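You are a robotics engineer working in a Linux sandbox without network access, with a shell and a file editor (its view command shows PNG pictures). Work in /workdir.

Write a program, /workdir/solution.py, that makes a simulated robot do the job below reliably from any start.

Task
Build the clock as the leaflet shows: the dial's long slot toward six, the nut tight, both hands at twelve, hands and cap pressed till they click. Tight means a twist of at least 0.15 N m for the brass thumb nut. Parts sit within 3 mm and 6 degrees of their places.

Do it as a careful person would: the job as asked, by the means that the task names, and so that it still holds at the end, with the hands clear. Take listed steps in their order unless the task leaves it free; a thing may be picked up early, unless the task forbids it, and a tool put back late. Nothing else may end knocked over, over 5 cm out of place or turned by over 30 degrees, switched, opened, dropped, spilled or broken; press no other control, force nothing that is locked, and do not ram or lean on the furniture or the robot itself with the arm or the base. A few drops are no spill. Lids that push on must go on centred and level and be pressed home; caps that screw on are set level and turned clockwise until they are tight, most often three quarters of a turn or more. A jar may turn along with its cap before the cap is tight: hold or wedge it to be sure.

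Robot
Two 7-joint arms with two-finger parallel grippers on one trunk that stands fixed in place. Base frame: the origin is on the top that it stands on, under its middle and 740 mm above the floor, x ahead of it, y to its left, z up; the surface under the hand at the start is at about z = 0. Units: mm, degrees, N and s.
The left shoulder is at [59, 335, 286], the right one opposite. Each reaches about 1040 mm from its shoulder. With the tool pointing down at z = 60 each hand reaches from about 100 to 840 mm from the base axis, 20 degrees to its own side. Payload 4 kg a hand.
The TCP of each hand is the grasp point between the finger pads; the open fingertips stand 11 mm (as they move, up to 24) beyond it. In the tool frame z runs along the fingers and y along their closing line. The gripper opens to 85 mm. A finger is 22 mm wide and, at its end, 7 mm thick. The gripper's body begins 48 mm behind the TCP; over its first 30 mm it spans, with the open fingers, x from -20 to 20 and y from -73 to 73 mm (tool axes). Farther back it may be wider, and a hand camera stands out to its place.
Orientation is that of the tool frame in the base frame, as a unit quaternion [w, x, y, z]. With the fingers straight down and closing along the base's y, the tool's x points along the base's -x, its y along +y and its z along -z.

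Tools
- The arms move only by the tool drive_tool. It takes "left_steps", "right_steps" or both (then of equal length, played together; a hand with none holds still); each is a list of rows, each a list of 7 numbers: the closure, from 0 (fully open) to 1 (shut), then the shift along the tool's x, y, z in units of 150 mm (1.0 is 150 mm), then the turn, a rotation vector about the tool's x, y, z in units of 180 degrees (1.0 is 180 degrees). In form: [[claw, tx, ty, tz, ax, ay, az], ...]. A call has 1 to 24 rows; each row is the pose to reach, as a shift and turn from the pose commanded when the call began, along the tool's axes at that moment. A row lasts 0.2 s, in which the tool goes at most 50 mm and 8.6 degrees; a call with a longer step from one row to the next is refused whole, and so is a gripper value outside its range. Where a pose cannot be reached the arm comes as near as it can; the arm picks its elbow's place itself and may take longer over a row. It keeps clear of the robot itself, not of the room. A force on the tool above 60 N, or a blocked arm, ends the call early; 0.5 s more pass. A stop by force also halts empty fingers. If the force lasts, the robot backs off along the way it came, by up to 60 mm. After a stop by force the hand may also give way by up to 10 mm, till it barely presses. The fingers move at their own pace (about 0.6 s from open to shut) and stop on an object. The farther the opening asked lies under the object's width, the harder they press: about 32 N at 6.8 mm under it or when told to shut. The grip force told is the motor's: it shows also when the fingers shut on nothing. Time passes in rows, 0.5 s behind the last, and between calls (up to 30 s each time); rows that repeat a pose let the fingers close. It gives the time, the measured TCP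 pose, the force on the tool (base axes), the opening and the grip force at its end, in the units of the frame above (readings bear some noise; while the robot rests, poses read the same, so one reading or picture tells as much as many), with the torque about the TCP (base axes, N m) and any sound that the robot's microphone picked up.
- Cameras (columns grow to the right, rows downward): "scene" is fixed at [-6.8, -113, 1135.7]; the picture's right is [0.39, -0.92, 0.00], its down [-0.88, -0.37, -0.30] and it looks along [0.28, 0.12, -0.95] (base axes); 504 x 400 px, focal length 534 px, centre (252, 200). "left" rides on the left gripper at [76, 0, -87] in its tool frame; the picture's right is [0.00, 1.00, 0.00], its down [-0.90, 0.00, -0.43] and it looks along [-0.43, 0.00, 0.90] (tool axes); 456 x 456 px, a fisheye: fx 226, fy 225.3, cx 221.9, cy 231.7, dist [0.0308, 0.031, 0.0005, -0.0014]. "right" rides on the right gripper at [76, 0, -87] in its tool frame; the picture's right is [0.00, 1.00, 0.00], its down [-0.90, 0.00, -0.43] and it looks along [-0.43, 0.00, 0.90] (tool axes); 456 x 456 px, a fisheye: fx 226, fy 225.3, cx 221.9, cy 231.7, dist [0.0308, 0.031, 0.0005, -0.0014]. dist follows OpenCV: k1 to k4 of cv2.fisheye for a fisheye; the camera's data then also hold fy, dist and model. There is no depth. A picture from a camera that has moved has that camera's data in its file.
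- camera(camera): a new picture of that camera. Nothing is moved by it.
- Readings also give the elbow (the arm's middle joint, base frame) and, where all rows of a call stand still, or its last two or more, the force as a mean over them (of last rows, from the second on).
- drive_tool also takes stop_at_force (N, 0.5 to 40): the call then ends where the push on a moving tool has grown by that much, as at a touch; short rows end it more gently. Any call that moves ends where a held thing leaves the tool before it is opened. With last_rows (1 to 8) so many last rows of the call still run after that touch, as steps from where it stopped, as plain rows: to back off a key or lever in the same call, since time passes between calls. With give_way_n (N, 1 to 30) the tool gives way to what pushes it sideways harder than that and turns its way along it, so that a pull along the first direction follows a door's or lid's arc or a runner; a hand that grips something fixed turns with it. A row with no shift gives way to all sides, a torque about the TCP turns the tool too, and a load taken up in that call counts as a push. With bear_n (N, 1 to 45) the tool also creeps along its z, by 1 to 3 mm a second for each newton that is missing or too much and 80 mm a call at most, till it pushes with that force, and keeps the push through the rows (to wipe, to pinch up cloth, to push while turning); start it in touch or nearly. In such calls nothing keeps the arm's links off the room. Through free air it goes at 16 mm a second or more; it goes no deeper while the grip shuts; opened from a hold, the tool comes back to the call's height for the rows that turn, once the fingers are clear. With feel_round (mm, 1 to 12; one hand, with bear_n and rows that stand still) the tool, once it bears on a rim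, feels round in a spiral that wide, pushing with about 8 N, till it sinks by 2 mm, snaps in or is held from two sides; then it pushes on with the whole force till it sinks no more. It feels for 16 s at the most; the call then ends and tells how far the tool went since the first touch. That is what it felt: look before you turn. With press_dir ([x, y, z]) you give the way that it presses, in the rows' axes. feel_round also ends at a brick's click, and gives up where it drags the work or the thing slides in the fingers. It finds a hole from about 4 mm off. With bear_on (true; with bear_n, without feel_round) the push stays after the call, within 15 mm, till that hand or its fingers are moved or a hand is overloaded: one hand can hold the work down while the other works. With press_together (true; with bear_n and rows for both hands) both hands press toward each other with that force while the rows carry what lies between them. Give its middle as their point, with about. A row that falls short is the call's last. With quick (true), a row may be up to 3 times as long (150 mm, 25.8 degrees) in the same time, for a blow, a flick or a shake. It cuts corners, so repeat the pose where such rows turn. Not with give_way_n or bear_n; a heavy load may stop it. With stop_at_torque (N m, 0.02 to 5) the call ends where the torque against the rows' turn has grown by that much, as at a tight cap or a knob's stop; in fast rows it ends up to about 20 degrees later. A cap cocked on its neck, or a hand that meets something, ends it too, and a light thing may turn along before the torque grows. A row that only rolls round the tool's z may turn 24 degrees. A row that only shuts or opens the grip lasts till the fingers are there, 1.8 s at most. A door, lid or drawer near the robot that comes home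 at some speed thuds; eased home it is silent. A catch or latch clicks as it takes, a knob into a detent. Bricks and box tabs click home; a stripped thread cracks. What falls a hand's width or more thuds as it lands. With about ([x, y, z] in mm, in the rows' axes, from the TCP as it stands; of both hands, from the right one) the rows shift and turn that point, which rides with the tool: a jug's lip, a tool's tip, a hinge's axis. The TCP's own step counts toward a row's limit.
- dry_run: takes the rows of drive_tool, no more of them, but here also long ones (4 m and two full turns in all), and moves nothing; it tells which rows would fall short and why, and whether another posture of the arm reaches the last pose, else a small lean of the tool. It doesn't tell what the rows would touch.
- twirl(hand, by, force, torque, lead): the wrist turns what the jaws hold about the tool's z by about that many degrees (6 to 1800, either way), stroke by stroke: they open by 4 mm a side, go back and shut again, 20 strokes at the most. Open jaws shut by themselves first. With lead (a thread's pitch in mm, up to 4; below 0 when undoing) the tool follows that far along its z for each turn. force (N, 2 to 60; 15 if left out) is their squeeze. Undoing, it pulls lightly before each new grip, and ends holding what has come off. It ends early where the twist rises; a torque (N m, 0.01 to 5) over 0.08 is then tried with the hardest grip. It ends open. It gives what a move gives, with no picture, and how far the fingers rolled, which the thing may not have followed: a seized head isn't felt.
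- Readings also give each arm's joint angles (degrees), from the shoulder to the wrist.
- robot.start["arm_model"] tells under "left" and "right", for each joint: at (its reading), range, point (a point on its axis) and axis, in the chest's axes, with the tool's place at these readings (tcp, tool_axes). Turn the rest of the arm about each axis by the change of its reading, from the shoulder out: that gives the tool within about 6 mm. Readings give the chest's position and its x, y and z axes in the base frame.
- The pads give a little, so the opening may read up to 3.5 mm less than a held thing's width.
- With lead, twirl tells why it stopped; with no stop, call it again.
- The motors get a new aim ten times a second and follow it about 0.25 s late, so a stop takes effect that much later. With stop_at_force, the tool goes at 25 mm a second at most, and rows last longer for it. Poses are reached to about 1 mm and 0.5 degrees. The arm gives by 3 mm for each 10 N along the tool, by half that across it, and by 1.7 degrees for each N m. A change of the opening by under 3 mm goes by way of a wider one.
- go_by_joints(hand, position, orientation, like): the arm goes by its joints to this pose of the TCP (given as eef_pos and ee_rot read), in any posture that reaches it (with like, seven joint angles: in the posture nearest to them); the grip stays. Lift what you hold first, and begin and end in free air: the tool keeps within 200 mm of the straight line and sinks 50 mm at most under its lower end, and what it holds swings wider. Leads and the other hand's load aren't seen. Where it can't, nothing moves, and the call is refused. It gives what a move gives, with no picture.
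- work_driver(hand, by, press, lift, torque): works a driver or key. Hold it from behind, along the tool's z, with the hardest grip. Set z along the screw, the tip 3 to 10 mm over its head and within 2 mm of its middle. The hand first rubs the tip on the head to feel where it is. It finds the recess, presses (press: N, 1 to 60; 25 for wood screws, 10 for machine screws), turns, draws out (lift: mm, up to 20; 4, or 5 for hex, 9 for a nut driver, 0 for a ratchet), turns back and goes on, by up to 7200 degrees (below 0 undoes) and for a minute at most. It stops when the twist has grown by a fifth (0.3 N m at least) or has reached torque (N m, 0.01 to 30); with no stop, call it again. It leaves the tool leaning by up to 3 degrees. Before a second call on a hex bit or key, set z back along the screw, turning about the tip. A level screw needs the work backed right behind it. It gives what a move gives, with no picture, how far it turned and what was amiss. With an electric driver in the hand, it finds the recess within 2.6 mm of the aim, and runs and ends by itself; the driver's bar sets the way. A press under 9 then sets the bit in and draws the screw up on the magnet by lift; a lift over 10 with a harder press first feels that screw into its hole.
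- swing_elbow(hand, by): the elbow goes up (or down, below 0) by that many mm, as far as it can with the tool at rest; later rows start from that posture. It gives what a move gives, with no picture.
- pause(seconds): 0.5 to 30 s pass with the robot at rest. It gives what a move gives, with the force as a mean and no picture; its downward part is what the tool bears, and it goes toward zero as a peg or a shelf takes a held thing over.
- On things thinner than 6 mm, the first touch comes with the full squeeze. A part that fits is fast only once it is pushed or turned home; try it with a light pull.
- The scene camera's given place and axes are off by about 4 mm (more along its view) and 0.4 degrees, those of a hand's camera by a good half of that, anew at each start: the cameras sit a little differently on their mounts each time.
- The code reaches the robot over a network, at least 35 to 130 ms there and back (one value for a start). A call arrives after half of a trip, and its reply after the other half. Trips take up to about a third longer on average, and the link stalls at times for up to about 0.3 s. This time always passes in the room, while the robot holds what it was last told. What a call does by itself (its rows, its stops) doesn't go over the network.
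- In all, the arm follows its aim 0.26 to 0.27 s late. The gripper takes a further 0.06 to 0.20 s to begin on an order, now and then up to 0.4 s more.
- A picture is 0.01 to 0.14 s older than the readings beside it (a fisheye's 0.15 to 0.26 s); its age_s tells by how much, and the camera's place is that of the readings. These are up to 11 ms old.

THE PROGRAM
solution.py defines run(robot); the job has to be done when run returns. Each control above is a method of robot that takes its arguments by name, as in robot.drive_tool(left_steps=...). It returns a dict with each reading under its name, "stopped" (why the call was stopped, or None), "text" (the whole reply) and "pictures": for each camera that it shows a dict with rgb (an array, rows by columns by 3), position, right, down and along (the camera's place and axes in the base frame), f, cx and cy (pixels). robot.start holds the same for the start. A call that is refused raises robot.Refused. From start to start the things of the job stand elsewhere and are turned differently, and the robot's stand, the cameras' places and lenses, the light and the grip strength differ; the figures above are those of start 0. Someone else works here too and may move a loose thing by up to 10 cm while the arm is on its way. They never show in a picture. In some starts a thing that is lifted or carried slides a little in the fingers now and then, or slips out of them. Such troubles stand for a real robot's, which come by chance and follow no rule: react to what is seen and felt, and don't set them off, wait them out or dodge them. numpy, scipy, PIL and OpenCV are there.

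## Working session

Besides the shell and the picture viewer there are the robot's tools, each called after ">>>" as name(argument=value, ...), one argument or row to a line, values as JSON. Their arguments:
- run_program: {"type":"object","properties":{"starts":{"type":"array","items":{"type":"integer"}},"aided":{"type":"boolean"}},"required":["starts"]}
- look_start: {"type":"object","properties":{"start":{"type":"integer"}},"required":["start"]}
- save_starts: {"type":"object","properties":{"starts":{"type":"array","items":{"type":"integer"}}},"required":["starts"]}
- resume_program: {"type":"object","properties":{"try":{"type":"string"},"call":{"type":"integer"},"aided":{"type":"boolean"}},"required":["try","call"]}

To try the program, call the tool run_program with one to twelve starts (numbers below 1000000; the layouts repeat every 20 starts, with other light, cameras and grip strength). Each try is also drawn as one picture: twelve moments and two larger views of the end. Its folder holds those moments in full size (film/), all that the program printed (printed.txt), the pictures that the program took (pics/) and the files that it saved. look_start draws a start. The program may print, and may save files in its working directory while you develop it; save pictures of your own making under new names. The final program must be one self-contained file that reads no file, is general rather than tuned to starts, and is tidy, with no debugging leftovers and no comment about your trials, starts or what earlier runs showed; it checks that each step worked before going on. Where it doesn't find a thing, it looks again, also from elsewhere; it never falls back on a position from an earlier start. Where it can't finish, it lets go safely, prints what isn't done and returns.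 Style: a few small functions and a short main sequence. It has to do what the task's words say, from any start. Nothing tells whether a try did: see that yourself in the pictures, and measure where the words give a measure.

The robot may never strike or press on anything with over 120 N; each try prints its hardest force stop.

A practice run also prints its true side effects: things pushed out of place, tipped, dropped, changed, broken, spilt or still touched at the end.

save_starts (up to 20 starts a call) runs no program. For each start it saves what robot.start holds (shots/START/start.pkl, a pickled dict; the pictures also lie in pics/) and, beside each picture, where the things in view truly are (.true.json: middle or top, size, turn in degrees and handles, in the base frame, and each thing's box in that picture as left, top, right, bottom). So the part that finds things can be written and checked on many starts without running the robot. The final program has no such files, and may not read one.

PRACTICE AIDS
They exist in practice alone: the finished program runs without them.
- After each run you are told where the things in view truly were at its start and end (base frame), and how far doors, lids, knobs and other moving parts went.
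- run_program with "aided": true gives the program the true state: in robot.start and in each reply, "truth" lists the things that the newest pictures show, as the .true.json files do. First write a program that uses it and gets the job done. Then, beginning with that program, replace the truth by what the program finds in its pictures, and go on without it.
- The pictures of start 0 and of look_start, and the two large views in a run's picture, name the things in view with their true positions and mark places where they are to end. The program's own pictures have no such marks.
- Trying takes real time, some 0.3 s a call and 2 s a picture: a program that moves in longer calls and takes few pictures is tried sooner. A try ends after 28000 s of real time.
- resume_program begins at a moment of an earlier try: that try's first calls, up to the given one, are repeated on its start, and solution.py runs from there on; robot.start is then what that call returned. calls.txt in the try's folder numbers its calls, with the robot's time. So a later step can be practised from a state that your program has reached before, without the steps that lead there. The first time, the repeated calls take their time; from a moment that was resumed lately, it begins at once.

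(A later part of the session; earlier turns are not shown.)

```bash
cd /workdir && cat src/e_parts.py src/f_back.py
```

```text
# ---------------------------------------------------------------- the small parts

def shares(rgb):
    """Red, green and blue as shares of their sum."""
    return np.moveaxis((rgb + 5) / (rgb.sum(-1, keepdims=True) + 15), -1, 0)


def is_green(rgb):
    r, g, b = shares(rgb)
    return (g - np.maximum(r, b) > 0.045) & (b - r < 0.08)


def is_blue(rgb):
    r, g, b = shares(rgb)
    return b - np.maximum(r, g) > 0.15


def is_red(rgb):
    r, g, b = shares(rgb)
    return (r - 2 * g + b > 0.1) & (r - b > 0.12)


def is_brass(rgb):
    r, g, b = shares(rgb)
    return (g - b > 0.185) & (r > g - 0.02) & (r - 2 * g + b < 0.03)


def is_black(rgb):
    r, g, b = shares(rgb)
    grey = rgb.mean(-1).astype(np.uint8)
    return (grey < 0.58 * cv2.medianBlur(grey, len(grey) // 10 * 2 + 1)) & (np.abs(r - b) < 0.1)


def lathed(*profile, count=24):
    return np.vstack([circle(radius, z, count) for radius, z in profile])


def pointer(root, widest, length):
    """A clock hand: its hub, and its blade along x."""
    edge = np.array([[5, root, 0], [0.7 * length, widest, 0], [length, 0.1, 0]])
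    blade = np.vstack([edge, edge * [1, -1, 1]])
    return [lathed((8, 0), (8, 6.4)), np.vstack([blade, blade + 1.3 * Z])]


@dataclass(eq=False)
class Kind:
    """A kind of part.  Its frame lies in the middle of its foot, with z up along its axis.

    `tips` is the height over its foot at which the fingertips end when they hold it.
    """
    name: str
    coloured: object
    pieces: list
    tips: float
    bore: float = 0.0
    mix: tuple = LOCAL

    def __post_init__(self):
        self.points = np.vstack(self.pieces)
        self.radius, self.height = self.pieces[0][:, 0].max(), self.pieces[0][:, 2].max()
        self.has_blade = len(self.pieces) > 1
        self.middle = self.height / 2 * Z
        self.centre = self.middle + self.has_blade * self.points[:, 0].max() / 3 * X
        self.span = norm(self.points - self.centre).max()

    def outline(self, view, at):
        parts = [silhouette(self.pieces, view, at, self.mix)]
        eye = unit(apply(inverse(at), view.origin) - self.middle)
        if self.bore and abs(eye[2]) > 0.3:
            face = (eye[2] > 0) * self.height * Z
            points, tangents, mix = rings(face, self.bore, BRIGHT, 16)
            parts.append((points, tangents * np.sign(eye[2]), mix))
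        return joined(*parts)


BEAD = [lathed((8, 0), (8.8, 0.8), (8.8, 14.5), (8.1, 16.4), (6.3, 18), (3.3, 18.9))]
ORANGE = Kind('orange bead', is_red, BEAD, 7.5, mix=(-0.6, 0.8, -0.2))
BLUE_BEAD = Kind('blue bead', is_blue, BEAD, 7.5)
GREEN = Kind('green bead', is_green, BEAD, 7.5, mix=(0.6, -0.8, 0.2))
NUMERALS = [ORANGE if hour == 0 else GREEN if hour % 3 else BLUE_BEAD for hour in range(12)]
NUT = Kind('nut', is_brass, [lathed((11.6, 0), (11.6, 9))], 1.5, 4.25)
CAP = Kind('cap', is_brass, [lathed((6.9, 0), (6.9, 9.1), (4, 11.8))], 2)
HOUR = Kind('hour hand', is_black, pointer(3.4, 5.1, 50), 1, 2.9)
MINUTE = Kind('minute hand', is_red, pointer(2.3, 3.5, 72), 1, 1.65)
CELL = 0.7


def tilt_of(poses):
    return angle_between(poses[..., :3, 2], Z)


def turned(*angles):
    """Attitudes for all combinations of these turns about z, y and x."""
    angles = grid(*angles)
    poses = np.tile(np.eye(4), (len(angles), 1, 1))
    poses[:, :3, :3] = Rotation.from_euler('ZYX', angles, degrees=True).as_matrix()
    return poses


SPINS = turned(np.arange(0, 360, 15), [0], [0])


def leaning_attitudes(kind, yaw):
    """The ways in which a part may lean or lie; a blade points roughly along yaw."""
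    if kind.has_blade:
        return turned(yaw + np.add.outer([0, 180], np.arange(-10, 11, 5)).ravel(), [-14, 0, 14], [-80, -40, 0, 40, 80, 180])
    return turned(np.arange(0, 360, 15), [20, 35, 50, 70, 90] if kind is NUT else [25, 60, 90, 180], [0])


def edge_field(image, faint):
    """Two channels that give the doubled direction of edges; all but faint edges count alike."""
    along, across = (np.atleast_3d(ndimage.gaussian_filter(image, 1, order, axes=(0, 1))) for order in ((1, 0), (0, 1)))
    a, b, mixed = (along ** 2).sum(-1), (across ** 2).sum(-1), (along * across).sum(-1)
    return np.dstack([a - b, 2 * mixed]) / (a + b + faint ** 2)[..., None]


def cast(eye, points, centre):
    """The cells of a plan view about a centre in which an eye sees these points."""
    return (eye + (points - eye) * (centre[2] - eye[2]) / (points[:, 2:] - eye[2]) - centre)[:, :2] / CELL


def template(kind, eye, at, centre):
    """Weights for a plan view's edges and colour that add up to 1 where it shows the part."""
    half = int(kind.span * 1.25 / CELL) + 5
    shape = np.zeros((2 * half + 1,) * 2, np.uint8)
    for piece in kind.pieces:
        corners = (16 * (cast(eye, apply(at, piece), centre)[:, ::-1] + half)).astype(np.int32)
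        cv2.fillConvexPoly(shape, cv2.convexHull(corners), 255, cv2.LINE_AA, 4)
    shape = shape.astype(np.float32) / 255
    edges = edge_field(shape, 0.3)
    border = cv2.dilate(shape, np.ones((7, 7))) - shape
    return np.dstack([0.7 * edges / norm(edges).sum(), 0.3 * (shape / shape.sum() - border / border.sum())])


def match(kind, views, near, attitudes, reach, rise=10):
    """For each attitude, the pose near a point at which the part matches the pictures best, and how well."""
    poses = aimed(attitudes, near, kind.centre)
    shifts = grid(*[np.arange(-reach, reach + 0.1)] * 2, np.arange(-rise, rise + 1, 2))
    scores = np.zeros((len(poses), len(shifts)), np.float32)
    for view in views:
        cells = cast(view.origin, near + shifts, near).round().astype(int)
        margin = np.abs(cells).max()
        _, rgb, shown = plan_view(view, near, (margin + int(kind.span * 1.25 / CELL) + 5) * CELL, CELL)
        field = (np.dstack([edge_field(rgb, 3), kind.coloured(rgb)]) * shown[..., None]).astype(np.float32)
        for score, at in zip(scores, poses):
            response = cv2.matchTemplate(field, template(kind, view.origin, at, near).astype(np.float32), cv2.TM_CCORR)
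            score += response[tuple((cells + margin).T)] / len(views)
    return shifted(poses, shifts[scores.argmax(1)]), scores.max(1)


def refine(kind, views, guess, rise=3.0, tipping=0.01):
    spread = (3, 3, rise, tipping, tipping, 10 if kind.has_blade else 0.01)
    return fit_pose(views, kind.outline, guess, spread, guess @ pose(kind.middle), (2.5, 2, 1.5, 1.5))


def upright_attitudes(kind):
    return turned(np.arange(0, 360 if kind.has_blade else 1, 3), [0], [0])


def oddness(kind, tilt):
    """How unlikely a part is to rest at this tilt."""
    if kind.has_blade or kind is NUT or abs(tilt - 90) < 12:
        return 0.1
    return 0.2 if kind is CAP and tilt > 168 else 0.35


def measure(kind, views, near, reach=20):
    """A part's pose from close pictures; None if they don't show it near that point."""
    poses, scores = match(kind, views, near, upright_attitudes(kind), reach)
    if scores.max() < 0.36:
        return None
    guess = poses[scores.argmax()]
    best, share = refine(kind, views, guess)
    best_score = share + scores.max()
    DEBUG.append((0, round(share, 2), round(float(scores.max()), 2)))  # DEBUG
    if share < 0.88:
        poses, scores = match(kind, views, apply(guess, kind.centre), leaning_attitudes(kind, bearing(guess[:3, 0])), 14)
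        for _ in range(3):
            guess = poses[scores.argmax()]
            at, share = refine(kind, views, guess, tipping=10)
            score = share + scores.max() - oddness(kind, tilt_of(at))
            DEBUG.append((round(float(tilt_of(at))), round(share, 2), round(float(scores.max()), 2)))  # DEBUG
            if score > best_score:
                best, best_score = at, score
            scores[angle_between(poses[:, :3, 2], guess[:3, 2]) < 30] = 0
    return best if best_score > 1.1 else None


def measure_held(kind, view, grip):
    """A held part's pose in the tool frame, starting from what it was, and the share of its outline seen there."""
    guess = view.tool @ grip
    turns = turned(np.arange(-24, 25, 2) if kind.has_blade else [0], [0], [0])
    poses, scores = match(kind, [view], apply(guess, kind.centre), guess @ turns, 12 if kind.has_blade else 5, 0)
    guess = poses[scores.argmax()]
    ray = unit(apply(guess, kind.middle) - view.origin)
    guess = shifted(guess, ray * (apply(view.tool @ grip, kind.middle) - apply(guess, kind.middle))[2] / ray[2])
    spread = (2, 1, 0.2, 0.01, 0.01, 10 if kind.has_blade else 0.01)
    at, share = fit_pose([view], kind.outline, guess, spread, aimed(view.tool, apply(guess, kind.middle)), (2.5, 2, 1.5, 1.5))
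    return inverse(view.tool) @ at, share
DEBUG = []  # DEBUG


# ---------------------------------------------------------------- the back and the dial

BACK_TOP, BACK_RADIUS, HUB_TOP = 22.0, 124.0, 34.0
SOCKET_RING, SOCKET_RADIUS, SOCKET_FLOOR = 100.0, 9.45, 15.7
SOCKETS = SOCKET_RING * heading(-30.0 * np.arange(12))
FLAT = (10, 10, 0.01, 0.001, 0.001, 10)


def level(x, y, yaw, z=0.0):
    return pose((x, y, z), yaw * Z)


def warmth(rgb):
    """About 0 for the table, 0.13 for pine, 0.27 for oak and 0.4 for brass."""
    r, _, b = shares(rgb)
    return r - b


def ring_mean(values, shown, step, inner, outer):
    """Around each cell, the mean of the shown values between two radii."""
    ticks = np.arange(-np.ceil(outer / step), np.ceil(outer / step) + 1) * step
    radius = np.hypot(*np.meshgrid(ticks, ticks))
    kernel = ((radius >= inner) & (radius <= outer)).astype(np.float32)
    total, count = (cv2.filter2D(v.astype(np.float32), -1, kernel / kernel.sum(), borderType=cv2.BORDER_CONSTANT)
                    for v in (values * shown, shown))
    return total / np.maximum(count, 0.45)


def back_outline(view, at, filled=()):
    """The back's rim and sockets.  Its x axis points to twelve; `filled` lists the hours that have a bead."""
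    empty = np.setdiff1d(np.arange(12), filled)
    above = np.maximum(BEAD[0] + SOCKET_FLOOR * Z, (-99, -99, BACK_TOP))
    beads = [silhouette([above + SOCKETS[hour]], view, at, NUMERALS[hour].mix, 5) for hour in filled]
    return joined(rings(BACK_TOP * Z, BACK_RADIUS, BLUE, 90),
                  rings(SOCKETS[empty] + BACK_TOP * Z, SOCKET_RADIUS, BRIGHT, 16), *beads)


def spot_back(view):
    """The rough pose of the oak back, up to a turn of whole hours; None if the picture lacks it."""
    points, rgb, shown = plan_view(view, view.origin * [1, 1, 0] + BACK_TOP * Z, 380, 2.5)
    oak = np.clip(warmth(rgb) / 0.22, 0, 1) * ~is_red(rgb)
    score = ring_mean(oak, shown, 2.5, 100, 122) - ring_mean(oak, shown, 2.5, 127, 140)
    score += np.minimum(score, 0.5) + ring_mean(oak, shown, 2.5, 80, 122) - 1
    centre = points[np.unravel_index(score.argmax(), score.shape)]
    if score.max() < 0.4:
        return None
    turns = np.arange(0, 360, 1.5)
    pixels = view.project(centre + SOCKET_RING * heading(turns)[:, None] + circle(5, 0, 6))
    colour = np.log(sample(view.rgb, pixels).clip(0) + 20).mean(1)
    shown = view.shows(pixels).all(1)
    dark = norm(colour - np.percentile(colour[shown], [70, 50, 50], axis=0).diagonal())
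    wave = np.sum((dark - dark[shown].mean()) * shown * np.exp(12j * np.radians(turns)))
    return level(*centre[:2], np.degrees(np.angle(wave)) / 12)


def turned_to_twelve(views, back):
    """The back's pose turned by whole hours so that its x axis points to the brass hanger."""
    patch = grid(np.arange(128, 148, 3), np.arange(-10, 11, 4), [1])
    options = [back @ level(0, 0, 30 * hour) for hour in range(12)]
    brass = np.zeros(12)
    for view in views:
        pixels = view.project(apply(np.array(options), patch))
        shown = view.shows(pixels) & (norm(view.hit(pixels, BACK_TOP)[..., :2] - back[:2, 3]) > BACK_RADIUS + 3)
        brass += np.sum(is_brass(sample(view.rgb, pixels).clip(0)) & shown, 1) / np.maximum(shown.sum(1), 10)
    order = np.argsort(brass)
    return options[order[-1]], (brass[order[-1]] - brass[order[-2]]) / len(views)


DIAL_RADIUS, DIAL_THICKNESS, DIAL_TOP = 75.0, 4.0, 38.0
DISC = lathed((DIAL_RADIUS, 0), (DIAL_RADIUS, DIAL_THICKNESS), count=120)


def oval(angle, middle, length, width):
    """The outline of a mark on the dial that lies along a spoke."""
    spokes, at = circle(1, 0, 12), level(0, 0, angle, DIAL_THICKNESS)
    tangents = unit(np.cross(Z, spokes) * [length, width, 0]) @ at[:3, :3].T
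    return apply(at, middle * X + spokes * [length, width, 0]), tangents, np.resize(RED, spokes.shape)


MARKS = [oval(180, 34.5, 9.2, 1.9)] + [oval(side * angle, *size) for side in (1, -1) for angle, *size in
                                       ((15.6, 47.2, 3, 3), (68, 48.5, 5.7, 1.7), (144, 46.3, 5.7, 1.7))]


def dial_outline(view, at):
    """The dial's rim and marks.  Its x axis points away from the long slot."""
    return joined(rings(DIAL_THICKNESS * Z, DIAL_RADIUS - 0.3, LOCAL, 90), *MARKS)


def is_teal(rgb):
    r, g, b = shares(rgb)
    return np.minimum(g, b) - r > 0.06


def dial_turn(views, at):
    """The dial's pose turned about its axis so that its marks lie on dark places."""
    options = at @ turned(range(360), [0], [0])
    points, tangents, _ = joined(*MARKS)
    outward = np.cross(tangents, Z)
    contrast = np.zeros(len(options))
    for view in views:
        inner, outer = (view.project(apply(options, points + step * outward)) for step in (-1.5, 3))
        rise = np.log(sample(view.rgb[..., 0], outer).clip(20) / sample(view.rgb[..., 0], inner).clip(20))
        contrast += np.mean(rise.clip(-0.3, 0.3) * view.shows(inner) * view.shows(outer), 1)
    return options[contrast.argmax()]


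def spot_dial(views, near, half, step, slopes=(np.eye(4),)):
    """The rough pose, up to a turn about its axis, at which the pictures best show the dial's teal border."""
    best, found = 0.6, None
    for z, slope in itertools.product(range(4, 60, 12), slopes):
        score = 0
        for view in views:
            points, rgb, shown = plan_view(view, near * [1, 1, 0] + z * Z, half, step, slope)
            teal = is_teal(rgb)
            score += np.maximum(sum(sign * ring_mean(teal, shown, step, *radii)
                                    for sign, *radii in ((1, 64, 74), (-1, 78, 90), (-1, 0, 55))), 0)
        if score.max() > best:
            best, found = score.max(), aimed(slope, points[np.unravel_index(score.argmax(), score.shape)], DIAL_THICKNESS * Z)
    print('   spot', None if found is None else (found[:3, 3], tilt_of(found).round()), round(best, 2))  # DEBUG
    return found


def measure_dial(views, near):
    """The pose of the dial, which may lean, from close pictures; None if they don't show it."""
    slopes = [np.eye(4)] + [pose(turn=tilt * way) for tilt in (12, 24) for way in circle(1, 0, 8)]
    at = spot_dial(views, near, 150, 3, slopes)
    if at is None:
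        return None
    at, _ = fit_pose(views, lambda *_: rings(DIAL_THICKNESS * Z, DIAL_RADIUS - 0.3, RED, 90), at, (10, 10, 10, 8, 8, 0.01),
                     reaches=(8, 6, 4, 2))
    at, share = fit_pose(views, dial_outline, dial_turn(views, at), (5, 5, 5, 3, 3, 10))
    print('   dial', at[:3, 3], bearing(at[:3, 0]).round(1), tilt_of(at).round(1), round(share, 2))  # DEBUG
    if tilt_of(at) < 2.5:
        at, share = fit_pose(views, dial_outline, level(*at[:2, 3], bearing(at[:3, 0]), at[2, 3]), (5, 5, 5, 0.001, 0.001, 5))
    return at if share > 0.45 else None


def sight_back(views, filled):
    """Where one of these pictures shows the back best; None if none does."""
    fits = [fit_pose([view], lambda *at: back_outline(*at, filled), guess, (10, 10, 10, 1, 1, 10), reaches=(6, 4, 2, 1.5))
            for view in views for guess in [spot_back(view)] if guess is not None]
    at, share = max(fits, key=lambda fit: fit[1], default=(None, 0))
    return level(*at[:2, 3], bearing(at[:3, 0])) if share > 0.5 else None
```

```bash
cd /workdir && cat src/g_bench.py src/h_handle.py
```

```text
# ---------------------------------------------------------------- what lies where

BOARD_TOP, DIMPLE_FLOOR, SHAFT_TOP = 12.0, 9.0, 66.5
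LOOKING_WIDTH = 30
KINDS = (NUT, ORANGE, BLUE_BEAD, GREEN, HOUR, MINUTE, CAP)


@dataclass(eq=False)
class Sighting:
    """A patch in a part's colour and size, and how many pictures show it there."""
    kind: Kind
    point: np.ndarray
    views: list
    count: int = 1

    @cached_property
    def likeness(self):
        showing = [view for view in self.views if view.shows(view.project(self.point))]
        nearest = sorted(showing, key=lambda view: norm(view.origin - self.point))[:2]
        return match(self.kind, nearest, self.point, upright_attitudes(self.kind)[::2], 14)[1].max()


def patches(view, kinds):
    """The kind and the middle, as if it lay on the table, of each patch that may be a part."""
    reach = 1.35 * view.origin[2]
    points, rgb, shown = plan_view(view, view.origin * [1, 1, 0] + 10 * Z, reach, 1.2)
    shown &= norm((points - view.origin)[..., :2]) < reach
    for kind in kinds:
        mask = cv2.morphologyEx((kind.coloured(rgb) & shown).astype(np.uint8), cv2.MORPH_CLOSE, np.ones((3, 3)))
        for contour in cv2.findContours(mask, cv2.RETR_LIST, cv2.CHAIN_APPROX_NONE)[0]:
            middle, sides, _ = cv2.minAreaRect(points[contour[:, 0, 1], contour[:, 0, 0], :2].astype(np.float32))
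            length = kind.points[:, 0].max() + kind.radius
            if 0.55 * length < max(sides) < length + 1.5 * kind.height + 8 and 0.7 < min(sides) / kind.radius < 3.6:
                yield kind, np.array([*middle, 10])


class Bench:
    """The two arms, what they have seen, and how far the clock is built."""

    def __init__(self, robot):
        self.shared = {'reply': robot.start, 'sounds': ''}
        self.arms = [Arm(robot, name, self.shared) for name in ('left', 'right')]
        self.back = self.dial = self.stand = None
        self.dial_is_on = False
        self.filled, self.mounted = [], []
        self.overviews, self.sightings = [], []
        self.chance = np.random.default_rng(0)
        self.setbacks = 0

    @property
    def clicked(self):
        """Whether a part has snapped home since the sounds were cleared, and has not come off again."""
        return self.shared['sounds'].rfind('snap') > self.shared['sounds'].rfind('pop')

    def back_outline(self, view, at):
        return back_outline(view, at, self.filled)

    def on_back(self, point):
        return np.inf if self.back is None else norm(point[:2] - self.back[:2, 3])

    def floor(self, point):
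        """The height of the clock at this place; 0 beside it."""
        if self.dial_is_on and self.on_back(point) < DIAL_RADIUS:
            return DIAL_TOP
        return BACK_TOP if self.on_back(point) < BACK_RADIUS else 0.0

    def solids(self, target=None):
        """What a hand has to keep clear of, but for the part at `target`."""
        solids = list(ROBOT_SOLIDS)
        if self.back is not None:
            centre = self.back[:3, 3]
            solids += [solid(centre, BACK_TOP, radius=BACK_RADIUS + 2),
                       solid(centre, DIAL_TOP, radius=DIAL_RADIUS + 1 if self.dial_is_on else 24)]
            solids += [solid(apply(self.back, SOCKETS[hour]), 36, radius=11) for hour in self.filled]
            if target is None or self.on_back(target) > 5:
                solids += [solid(centre, SHAFT_TOP + 8, radius=9), solid(centre, 48, radius=13)]
                solids += [solid(apply(self.back, 36 * X), 60, (36, 0), 6, bearing(self.back[:3, 0]))] * (HOUR in self.mounted)
        if self.stand is not None:
            solids += [solid(self.stand, 44, radius=32)]
            solids += [solid(self.dial[:3, 3], apply(self.dial, DISC)[:, 2].max() + 4, radius=DIAL_RADIUS + 2)] * (not self.dial_is_on)
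            far = max(self.stand[0] + 100, 0 if target is None else target[0] + (11 if self.setbacks % 2 else 24))
            solids += [solid((far + step + 500, 0), top, (500, 2000)) for step, top in ((0, 75), (55, 150), (100, 330))]
        return solids + [solid(s.point, s.kind.height + BOARD_TOP * (s.kind not in NUMERALS) + 1, radius=s.kind.radius + 3)
                         for s in self.sightings if s.count > 1 and not s.kind.has_blade
                         and (target is None or norm(s.point[:2] - target[:2]) > 16)]

    def is_built_in(self, point):
        """Whether a patch here belongs to the clock itself."""
        x, y, _ = apply(inverse(self.back), point)
        on_shaft = np.hypot(x, y) < 30 or (HOUR in self.mounted and -20 < x < 85 and abs(y) < 25)
        return (on_shaft or np.hypot(x - BACK_RADIUS - 12, y) < 16
                or any(np.hypot(*(SOCKETS[hour, :2] - (x, y))) < 14 for hour in self.filled))

    def notice(self, views, centre=np.zeros(3), radius=2000):
        """Renews the sightings about a point from new pictures."""
        def covered(point):
            return norm(point[:2] - centre[:2]) < radius and any(view.shows(view.project(point)) for view in views)

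        fresh = []
        for view in views:
            for kind, point in patches(view, [kind for kind in KINDS if kind not in self.mounted]):
                raised = (view.hit(view.project(point), z + 6) for z in (DIAL_TOP, BACK_TOP))
                point = next((p for p in raised if self.floor(p) + 7 > p[2]), point)
                if not covered(point) or self.is_built_in(point) or distance_to(ROBOT_SOLIDS, point[None])[0] < -8:
                    continue
                same = next((s for s in fresh if s.kind is kind and norm(s.point - point) < 16), None)
                if same is None:
                    fresh.append(Sighting(kind, point, views))
                else:
                    same.count += 1
                    same.point += (point - same.point) / same.count
        self.sightings = [s for s in self.sightings if not covered(s.point)] + fresh

    def forget(self, point, radius=20):
        self.sightings = [s for s in self.sightings if norm(s.point[:2] - point[:2]) > radius]

    def take(self, arm):
        """Makes room for this arm."""
        park(self.arms[arm is self.arms[0]], self.solids())
        return arm


def boards(views, centre, half, step):
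    """Solids for the cells about a point in which most pictures show wood."""
    votes = 0
    for view in views:
        points, rgb, shown = plan_view(view, centre * [1, 1, 0] + BOARD_TOP * Z, half, step)
        votes = votes + shown * np.where((warmth(rgb) > 0.08) & ~is_red(rgb), 2, -3)
    return [solid(point, BOARD_TOP, (step / 2, step / 2)) for point in points[votes > 0]]


def survey(bench):
    """Pictures of the whole table, from somewhat other places each time."""
    bench.overviews = []
    for arm, places in zip(bench.arms, ([(170, 470), (380, 330), (130, 130), (380, 30)],
                                        [(130, -560), (350, -570), (380, -300), (170, -150)])):
        bench.take(arm).open(LOOKING_WIDTH)
        for place in places + bench.chance.uniform(-30, 30, (4, 2)):
            bench.overviews.append(look_at(arm, np.append(place, 0), bench.solids(), [(50, 0, 220)]))


def two_looks(bench, arm, point, farther=0, others=(), across=None):
    """Two close pictures of a point, from different sides."""
    views = list(others)
    for _ in range(2):
        views.append(look_at(arm, point, bench.solids(), CLOSE + farther * Z, views, across))
    return views[-2:]


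def nearest_arm(bench, point):
    """The arm that looks at a point with the least ado."""
    return min(bench.arms, key=lambda arm: abs(norm(point - arm.shoulder) - 520) + 200 * (arm.side * point[1] < -150)
               - 100 * (arm.side * arm.tool[1, 3] < 500))


def clock_arm(bench):
    """The arm that works best over the shaft."""
    tools = from_above(aimed(SPINS @ pointing(0), bench.back[:3, 3] + 60 * Z))
    return min(bench.arms, key=lambda arm: np.median(effort(arm, tools)) + (arm.side * arm.tool[1, 3] > 500))


def find_back(bench, arm):
    """Finds the back anew, with its twelve, when it is no longer where it was."""
    for _ in range(5):
        target = bench.back[:3, 3] + bench.chance.uniform(-40, 40, 3) * [1, 1, 0]
        view = look_at(arm, target, bench.solids(), [(*bench.chance.uniform((40, -40), (80, 40)), 200)])
        rough = sight_back([view], bench.filled)
        if rough is not None:
            bench.back, lead = turned_to_twelve([view], rough)
            if lead > 0.15:
                return
    raise Trouble('the back is not to be seen')


def see_back(bench, views):
    """Corrects the back's pose from close pictures; tells whether it is about where it was."""
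    at, share = fit_pose(views, bench.back_outline, bench.back, FLAT, reaches=(6, 4, 2, 1.5))
    print('   back', at[:2, 3], bearing(at[:3, 0]).round(1), round(share, 2))  # DEBUG
    if share > 0.47:
        bench.back = at
    return share > 0.47


def find_dial(bench):
    """Notes roughly where the pictures of the whole table show the dial."""
    dial = spot_dial(bench.overviews, np.array([300, -250, 0]), 480, 4)
    if dial is None:
        raise Trouble('the dial is not to be seen')
    bench.dial = dial


def get_bearings(bench):
    """Finds the back and the dial, corrects both cameras on the back, and notes where the small parts lie."""
    survey(bench)
    bench.back = sight_back(bench.overviews, bench.filled)
    if bench.back is None:
        raise Trouble('the back is not to be seen')
    find_dial(bench)
    bench.stand = bench.dial[:3, 3]
    for arm in bench.arms[::-1]:
        if not any(calibrate(bench, arm) for _ in range(3)):
            raise Trouble('the back is not seen well')
    bench.notice(bench.overviews)


def calibrate(bench, arm):
    """Corrects a camera's mount from pictures of the back; tells whether that worked."""
    views = look_around(bench.take(arm), bench.back[:3, 3] + BACK_TOP * Z, bench.solids())
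    rough = sight_back(views[-2:], bench.filled)
    if rough is not None:
        arm.mount[:] = 0
        at, share = fit_pose(views, bench.back_outline, rough, (*FLAT, 3, 3, 3, 0.25, 0.25, 0.1), reaches=(8, 6, 4, 2, 1.5))
        bench.back, lead = turned_to_twelve(views, at)
        print('   cal', arm.name, arm.mount.round(2).tolist(), bench.back[:2, 3], bearing(bench.back[:3, 0]).round(1), round(share, 2), round(lead, 2))  # DEBUG
        if share > 0.72 and lead > 0.1:
            return True
        arm.mount[:] = 0
    find_back(bench, arm)
    return False


# ---------------------------------------------------------------- picking and setting down

SLACK = 11
AROUND = np.vstack([np.zeros(3), circle(1, 0, 6), circle(2, 0, 12), np.zeros(3), circle(1.4, 0, 7), circle(3, 0, 16)])


@dataclass
class Part:
    """A loose part as measured, the height of what it rests on, and the solids about it."""
    kind: Kind
    pose: np.ndarray
    floor: float
    solids: list


@dataclass
class Held:
    """A part in the fingers, its pose in the tool frame, and their opening when they took it."""
    kind: Kind
    grip: np.ndarray
    width: float


def settled(bench, kind, views, at):
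    """A measured pose made to agree with what the part rests on, and that thing's height."""
    lowest = apply(at, kind.points)[:, 2].min()
    floor = bench.floor(at[:3, 3]) or BOARD_TOP * (lowest > 5.5)
    foot = DIMPLE_FLOOR if kind in NUMERALS and floor == BOARD_TOP else floor
    if kind in NUMERALS and norm((apply(bench.back, SOCKETS) - at[:3, 3])[:, :2]).min() < 3:
        foot = SOCKET_FLOOR
    if tilt_of(at) < 1 and abs(lowest - foot) < 6:
        return refine(kind, views, shifted(at, (foot - at[2, 3]) * Z), rise=0.01)[0], floor
    if tilt_of(at) > 1 and not kind.has_blade:
        at = aimed(turned([bearing(at[:3, 2])], [tilt_of(at)], [0])[0], apply(at, kind.middle), kind.middle)
    return shifted(at, np.clip(floor - lowest, -2, 3) * Z), floor


def has_glint(views, at):
    """Whether a standing bead's upper end gleams, as its dome does and its flat foot doesn't."""
    disc = grid(*[np.arange(-6, 6.1, 0.5)] * 2, [18])
    points = apply(at, disc[norm(disc[:, :2]) < 5.6])
    whites = [sample(view.rgb, view.project(points)).min(-1) for view in views]
    return any(white.max() > min(np.median(white) + 15, 240) for white in whites)


def which_way_round(bench, arm, kind, at, views):
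    """A bead's pose with its dome at the right end."""
    middle, flipped = apply(at, kind.middle), at @ pose(kind.height * Z, 180 * X)
    if 30 < tilt_of(at) < 150:
        views = two_looks(bench, arm, middle, across=at[:3, 2])
        fits = [refine(kind, views, guess, tipping=10) for guess in (at, flipped)]
        print('   ends', [round(float(f[1]), 2) for f in fits], [abs(90 - angle_between(v.origin - middle, at[:3, 2])).round() for v in views])  # DEBUG
        return max(fits, key=lambda fit: fit[1])[0]
    up, down = sorted((at, flipped), key=tilt_of)
    return up if has_glint(views, up) or has_glint(two_looks(bench, arm, middle, others=views), up) else down


def inspect(bench, kind, point):
    """Measures the part of this kind that lies about here; None if there is none."""
    arm = bench.take(nearest_arm(bench, point))
    if abs(arm.width - LOOKING_WIDTH) > 8:
        arm.open(LOOKING_WIDTH)
    views = two_looks(bench, arm, point)
    at = measure(kind, views, point)
    print('   saw', kind.name, arm.name, point.round(), None if at is None else (at[:3, 3].round(1), tilt_of(at).round()), [tuple(map(float, d)) for d in DEBUG[-4:] if len(d) == 3 and np.isscalar(d[0])]); DEBUG.clear()  # DEBUG
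    bench.notice(views, point, 140)
    if at is None:
        bench.sightings = [s for s in bench.sightings if s.kind is not kind or norm(s.point - point) > 12]
        return None
    if kind in NUMERALS:
        at = which_way_round(bench, arm, kind, at, views)
    at, floor = settled(bench, kind, views, at)
    middle = apply(at, kind.middle)
    bench.forget(middle)
    wood = [cell for cell in boards(views, middle, 48, 4) if norm(cell[:2] - middle[:2]) > kind.radius + 2]
    return Part(kind, at, floor, bench.solids(middle) + wood)


def strays(bench, kind):
    """The places on the dial that look most like this part."""
    arm, centre = bench.take(clock_arm(bench)), bench.back[:3, 3] + DIAL_TOP * Z + kind.middle
    views = two_looks(bench, arm, centre, 45)
    poses, scores = match(kind, views, centre, upright_attitudes(kind)[::2], 60, 0)
    return [Sighting(kind, apply(poses[scores.argmax()], kind.centre), views)]


def find_part(bench, kind):
    """Looks closely at the likeliest places of a part, and over the whole table again if it is at none."""
    def promise(sighting):
        on_clock = sighting.likeness > 0.5 and bench.floor(sighting.point) > 0
        return sighting.likeness + 0.3 * on_clock + 0.06 * bench.setbacks * bench.chance.random()

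    for _ in range(3):
        for _ in range(5):
            best = max((s for s in bench.sightings if s.kind is kind and s.likeness > 0.38), key=promise, default=None)
            if best is None:
                break
            bench.sightings.remove(best)
            part = inspect(bench, kind, best.point)
            if part:
                return part
        survey(bench)
        bench.notice(bench.overviews)
        bench.sightings += strays(bench, kind)
    raise Trouble(f'no {kind.name} is to be found')


def grasp(spin, lean, height, slide, width):
    """A tool pose in a part's frame: the edge of the fingertips crosses the part's axis at this height."""
    return aimed(pointing(spin, lean, spin), height * Z, (-slide, 0, tip_reach(width)))


def working_grasps(kind):
    """Grasps with which a part can be fitted: tool poses in its frame, their widths and their costs."""
    for spin, lean in itertools.product(range(0, 360, 15), [0] if kind is NUT else [0, 12, -12, 24, -24]):
        over_blade = kind.has_blade and abs(wrap(spin, 180)) > 20
        height = kind.tips + 1.3 * over_blade + 5 * np.sin(np.radians(abs(lean)))
        cost = abs(lean) / 4 + 3 * over_blade + kind.has_blade * abs(spin - 180) / 45
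        yield grasp(spin, lean, height, 6 * np.sign(lean), 2 * kind.radius), 2 * kind.radius, cost


def righting_grasps(kind):
    """Grasps that serve to stand a part up."""
    for spin, lean, share, slide in itertools.product(range(0, 360, 15), (0, 15, -15, 25, -25, 35, -35, 45, -45, 55, -55),
                                                      (0.2, 0.35, 0.5), (-6, -3, 0, 3, 6)):
        if not kind.has_blade or abs(wrap(spin, 180)) < 20:
            yield grasp(spin, lean, share * kind.height, slide, 2 * kind.radius), 2 * kind.radius, 6 * share + abs(slide) / 4
    for spin, side in itertools.product(range(0, 360, 15) if kind.has_blade else [], (90, -90)):
        by_the_faces = aimed(pose(turn=spin * Z) @ pose(turn=side * X), kind.middle, (0, 0, tip_reach(kind.height) - 2))
        yield by_the_faces, kind.height, 5


def pick(bench, part, grasps, seats, seat_costs):
    """Picks a part up so that it can be brought to one of the seats.

    Returns the arm that holds it, or None where no grasp serves.
    """
    grasps, widths, costs = map(np.array, zip(*grasps))
    tools, opening = part.pose @ grasps, widths.max() + SLACK
    costs = costs + lean_of(tools) / 15 + 2 * np.abs(tools[:, 2, 1]) / 0.2 + bench.chance.random(len(costs)) * 2 * bench.setbacks
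    for width in set(widths):
        costs[widths == width] += crowding(tools[widths == width], width + SLACK, part.solids, part.floor)
    order = [i for i in np.argsort(costs)[:150] if np.isfinite(costs[i])]
    if not order:
        return None
    tools, widths, drops = tools[order], widths[order], seats @ grasps[order, None]
    drop_costs = seat_costs + crowding(drops, opening, bench.solids(seats[0, :3, 3]), bench.floor(seats[0, :3, 3]))
    totals = {arm: costs[order] + (drop_costs + effort(arm, from_above(drops))).min(1) for arm in bench.arms}
    for arm in totals:
        totals[arm][arm.side * tools[:, 1, 3] < -360] = np.inf
    arm = min(totals, key=lambda arm: (totals[arm] + effort(arm, from_above(tools))).min() + (arm.side * arm.tool[1, 3] > 500))
    if not np.isfinite(totals[arm] + effort(arm, from_above(tools))).any():
        return None
    i = go(bench.take(arm), from_above(tools), totals[arm], part.solids)
    print('   pick', arm.name, 'lean', lean_of(tools[i]).round(), 'yaw', bearing(-tools[i, :3, 0]).round(), 'cost', totals[arm][i].round(1))  # DEBUG
    arm.open(widths[i] + SLACK)
    arm.line(shifted(tools[i], 22 * Z), 15, stop_at_force=5)
    if arm.line(tools[i], 2, stop_at_force=4) and arm.miss(tools[i]) > 2:
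        raise Trouble(f'the fingers met something beside the {part.kind.name}')
    arm.open(0)
    print('   width', arm.width, widths[i])  # DEBUG
    if abs(arm.width - widths[i]) > 3.5:
        raise Trouble(f'the {part.kind.name} is not in the fingers')
    grip = inverse(arm.tool) @ part.pose
    grip[1, 3] -= apply(grip, part.kind.middle)[1]
    arm.held = Held(part.kind, grip, arm.width)
    arm.line(shifted(arm.aim, max(seats[0, 2, 3] + 32 - part.floor, 45) * Z), 10)
    check_hold(arm)
    return arm


def check_hold(arm):
    if abs(arm.width - arm.held.width) > 2:
        raise Trouble(f'the {arm.held.kind.name} slipped in the fingers')


def let_go(arm, rise=45):
    arm.held = None
    arm.open(arm.width + 9)
    arm.line(shifted(arm.aim, rise * Z), 10)


def resting_places(bench, kind, at):
    """Poses on the bare table, in both arms' reach, from which a part falls upright; and their costs."""
    axis, tilt = unit(np.cross(at[:3, 2] + 1e-3 * X, Z)), tilt_of(at)
    spots = grid(np.arange(130, 480, 20), np.arange(-260, 261, 20), [0])
    spots = spots[np.all([np.abs(norm((spots - arm.shoulder)[:, :2]) - 490) < 200 for arm in bench.arms], 0)]
    solids = bench.solids() + boards(bench.overviews, np.array([300, 0, 0]), 340, 12)
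    room = np.minimum(distance_to(solids, spots), distance_to(ROBOT_SOLIDS, spots + 100 * Z) - 70)
    way = norm(spots - at[:3, 3])
    luck = 8 * bench.setbacks * bench.chance.random(len(spots))
    spots = spots[np.argsort(way / 20 + 30 * (way < 40) * (tilt < 20) + luck - np.minimum(room, 45 + kind.span))[:2]]
    seats, costs = [], []
    for left, drop, spot in itertools.product((0, 40, 65, 90), (1.5, 4), spots):
        if left == 0 or (left < tilt - 30 and (kind not in NUMERALS or left == 90)):
            attitude = pose(turn=(tilt - left) * axis) @ aimed(at, np.zeros(3))
            poses = aimed(SPINS @ attitude, spot, kind.middle)
            poses = shifted(poses, (drop - apply(poses[0], kind.points)[:, 2].min()) * Z)
            seats.append(poses)
            costs.append(left / 6 + drop / 2 + np.maximum(20 - distance_to(solids, apply(poses, kind.points)).min(1), 0))
    return np.concatenate(seats), np.concatenate(costs)


def set_down(bench, arm, seats, costs):
    """Puts the held part down at one of these poses, and notes it there."""
    kind, tools = arm.held.kind, seats @ inverse(arm.held.grip)
    costs = costs + lean_of(tools) / 15 + crowding(tools, arm.width + 9, bench.solids(), -0.7)
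    i = go(arm, from_above(tools), costs, bench.solids())
    print('   down', arm.name, seats[i, :3, 3], 'tilt', tilt_of(seats[i]).round(), 'lean', lean_of(tools[i]).round())  # DEBUG
    arm.line(shifted(tools[i], 10 * Z), 15, stop_at_force=5)
    arm.line(tools[i], 1, stop_at_force=3)
    arm.held = None
    arm.open(arm.width + 14)
    arm.line(shifted(arm.aim @ pose(-20 * Z), 35 * Z), 8)
    bench.sightings.append(Sighting(kind, apply(seats[i], kind.centre), [], 2))
    bench.sightings[-1].likeness = 1


def fetch(bench, kind, seats):
    """Gets a part into a hand that can bring it to one of these poses on the back; returns that arm.

    A part that lies badly is first stood up on the bare table.
    """
    for _ in range(4):
        part = find_part(bench, kind)
        arm = tilt_of(part.pose) < 20 and pick(bench, part, working_grasps(kind), bench.back @ seats, 0)
        if arm:
            return arm
        places = resting_places(bench, kind, part.pose)
        arm = pick(bench, part, righting_grasps(kind), *places)
        if not arm:
            raise Trouble(f'the {kind.name} cannot be grasped where it lies')
        set_down(bench, arm, *places)
    raise Trouble(f'the {kind.name} will not stand')


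def line_up(bench, arm, seats, hover):
    """Holds a part over its seat and measures both in one picture; returns the tool pose that seats it."""
    held = arm.held
    for _ in range(3):
        tools, seat = bench.back @ seats @ inverse(held.grip), apply(bench.back, seats[0, :3, 3])
        off_centre = norm((apply(tools, CAMERA[None])[:, 0] - bench.back[:3, 3])[:, :2])
        costs = off_centre / 40 + crowding(tools, arm.width + 9, bench.solids(seat), bench.floor(seat) - 3)
        i = go(arm, from_above(tools, hover), costs, bench.solids())
        check_hold(arm)
        view = arm.look()
        if see_back(bench, [view]):
            seen, share = measure_held(held.kind, view, held.grip)
            print('   held', held.kind.name, seen[:3, 3] - held.grip[:3, 3], turn_of(seen @ inverse(held.grip)), round(share, 2))  # DEBUG
            if share > 0.45:
                held.grip = seen
            return bench.back @ seats[i] @ inverse(held.grip)
        find_back(bench, arm)
    raise Trouble('the back is not to be seen')


def lower(goals, step, force, slack):
    """Lowers a held part to these poses of the hands, and tries a little to each side where it is stopped.

    Returns the offset with which it came within `slack` of the goal, or None.
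    """
    def short():
        return np.mean([arm.tool[2, 3] - goal[2, 3] for arm, goal in goals.items()])

    height = short()
    for offset in AROUND * step:
        move({arm: shifted(goal, offset + height * Z) for arm, goal in goals.items()}, 4)
        move({arm: shifted(goal, offset) for arm, goal in goals.items()}, force / 6, stop_at_force=force)
        print('   lower', offset[:2], round(short(), 1), *[(a.tool[:2, 3] - goals[a][:2, 3], a.read('contact_force')) for a in goals])  # DEBUG
        if short() < slack:
            return offset
        height = short() + 2
        move({arm: shifted(goal, offset + height * Z) for arm, goal in goals.items()}, 3)
    return None
```

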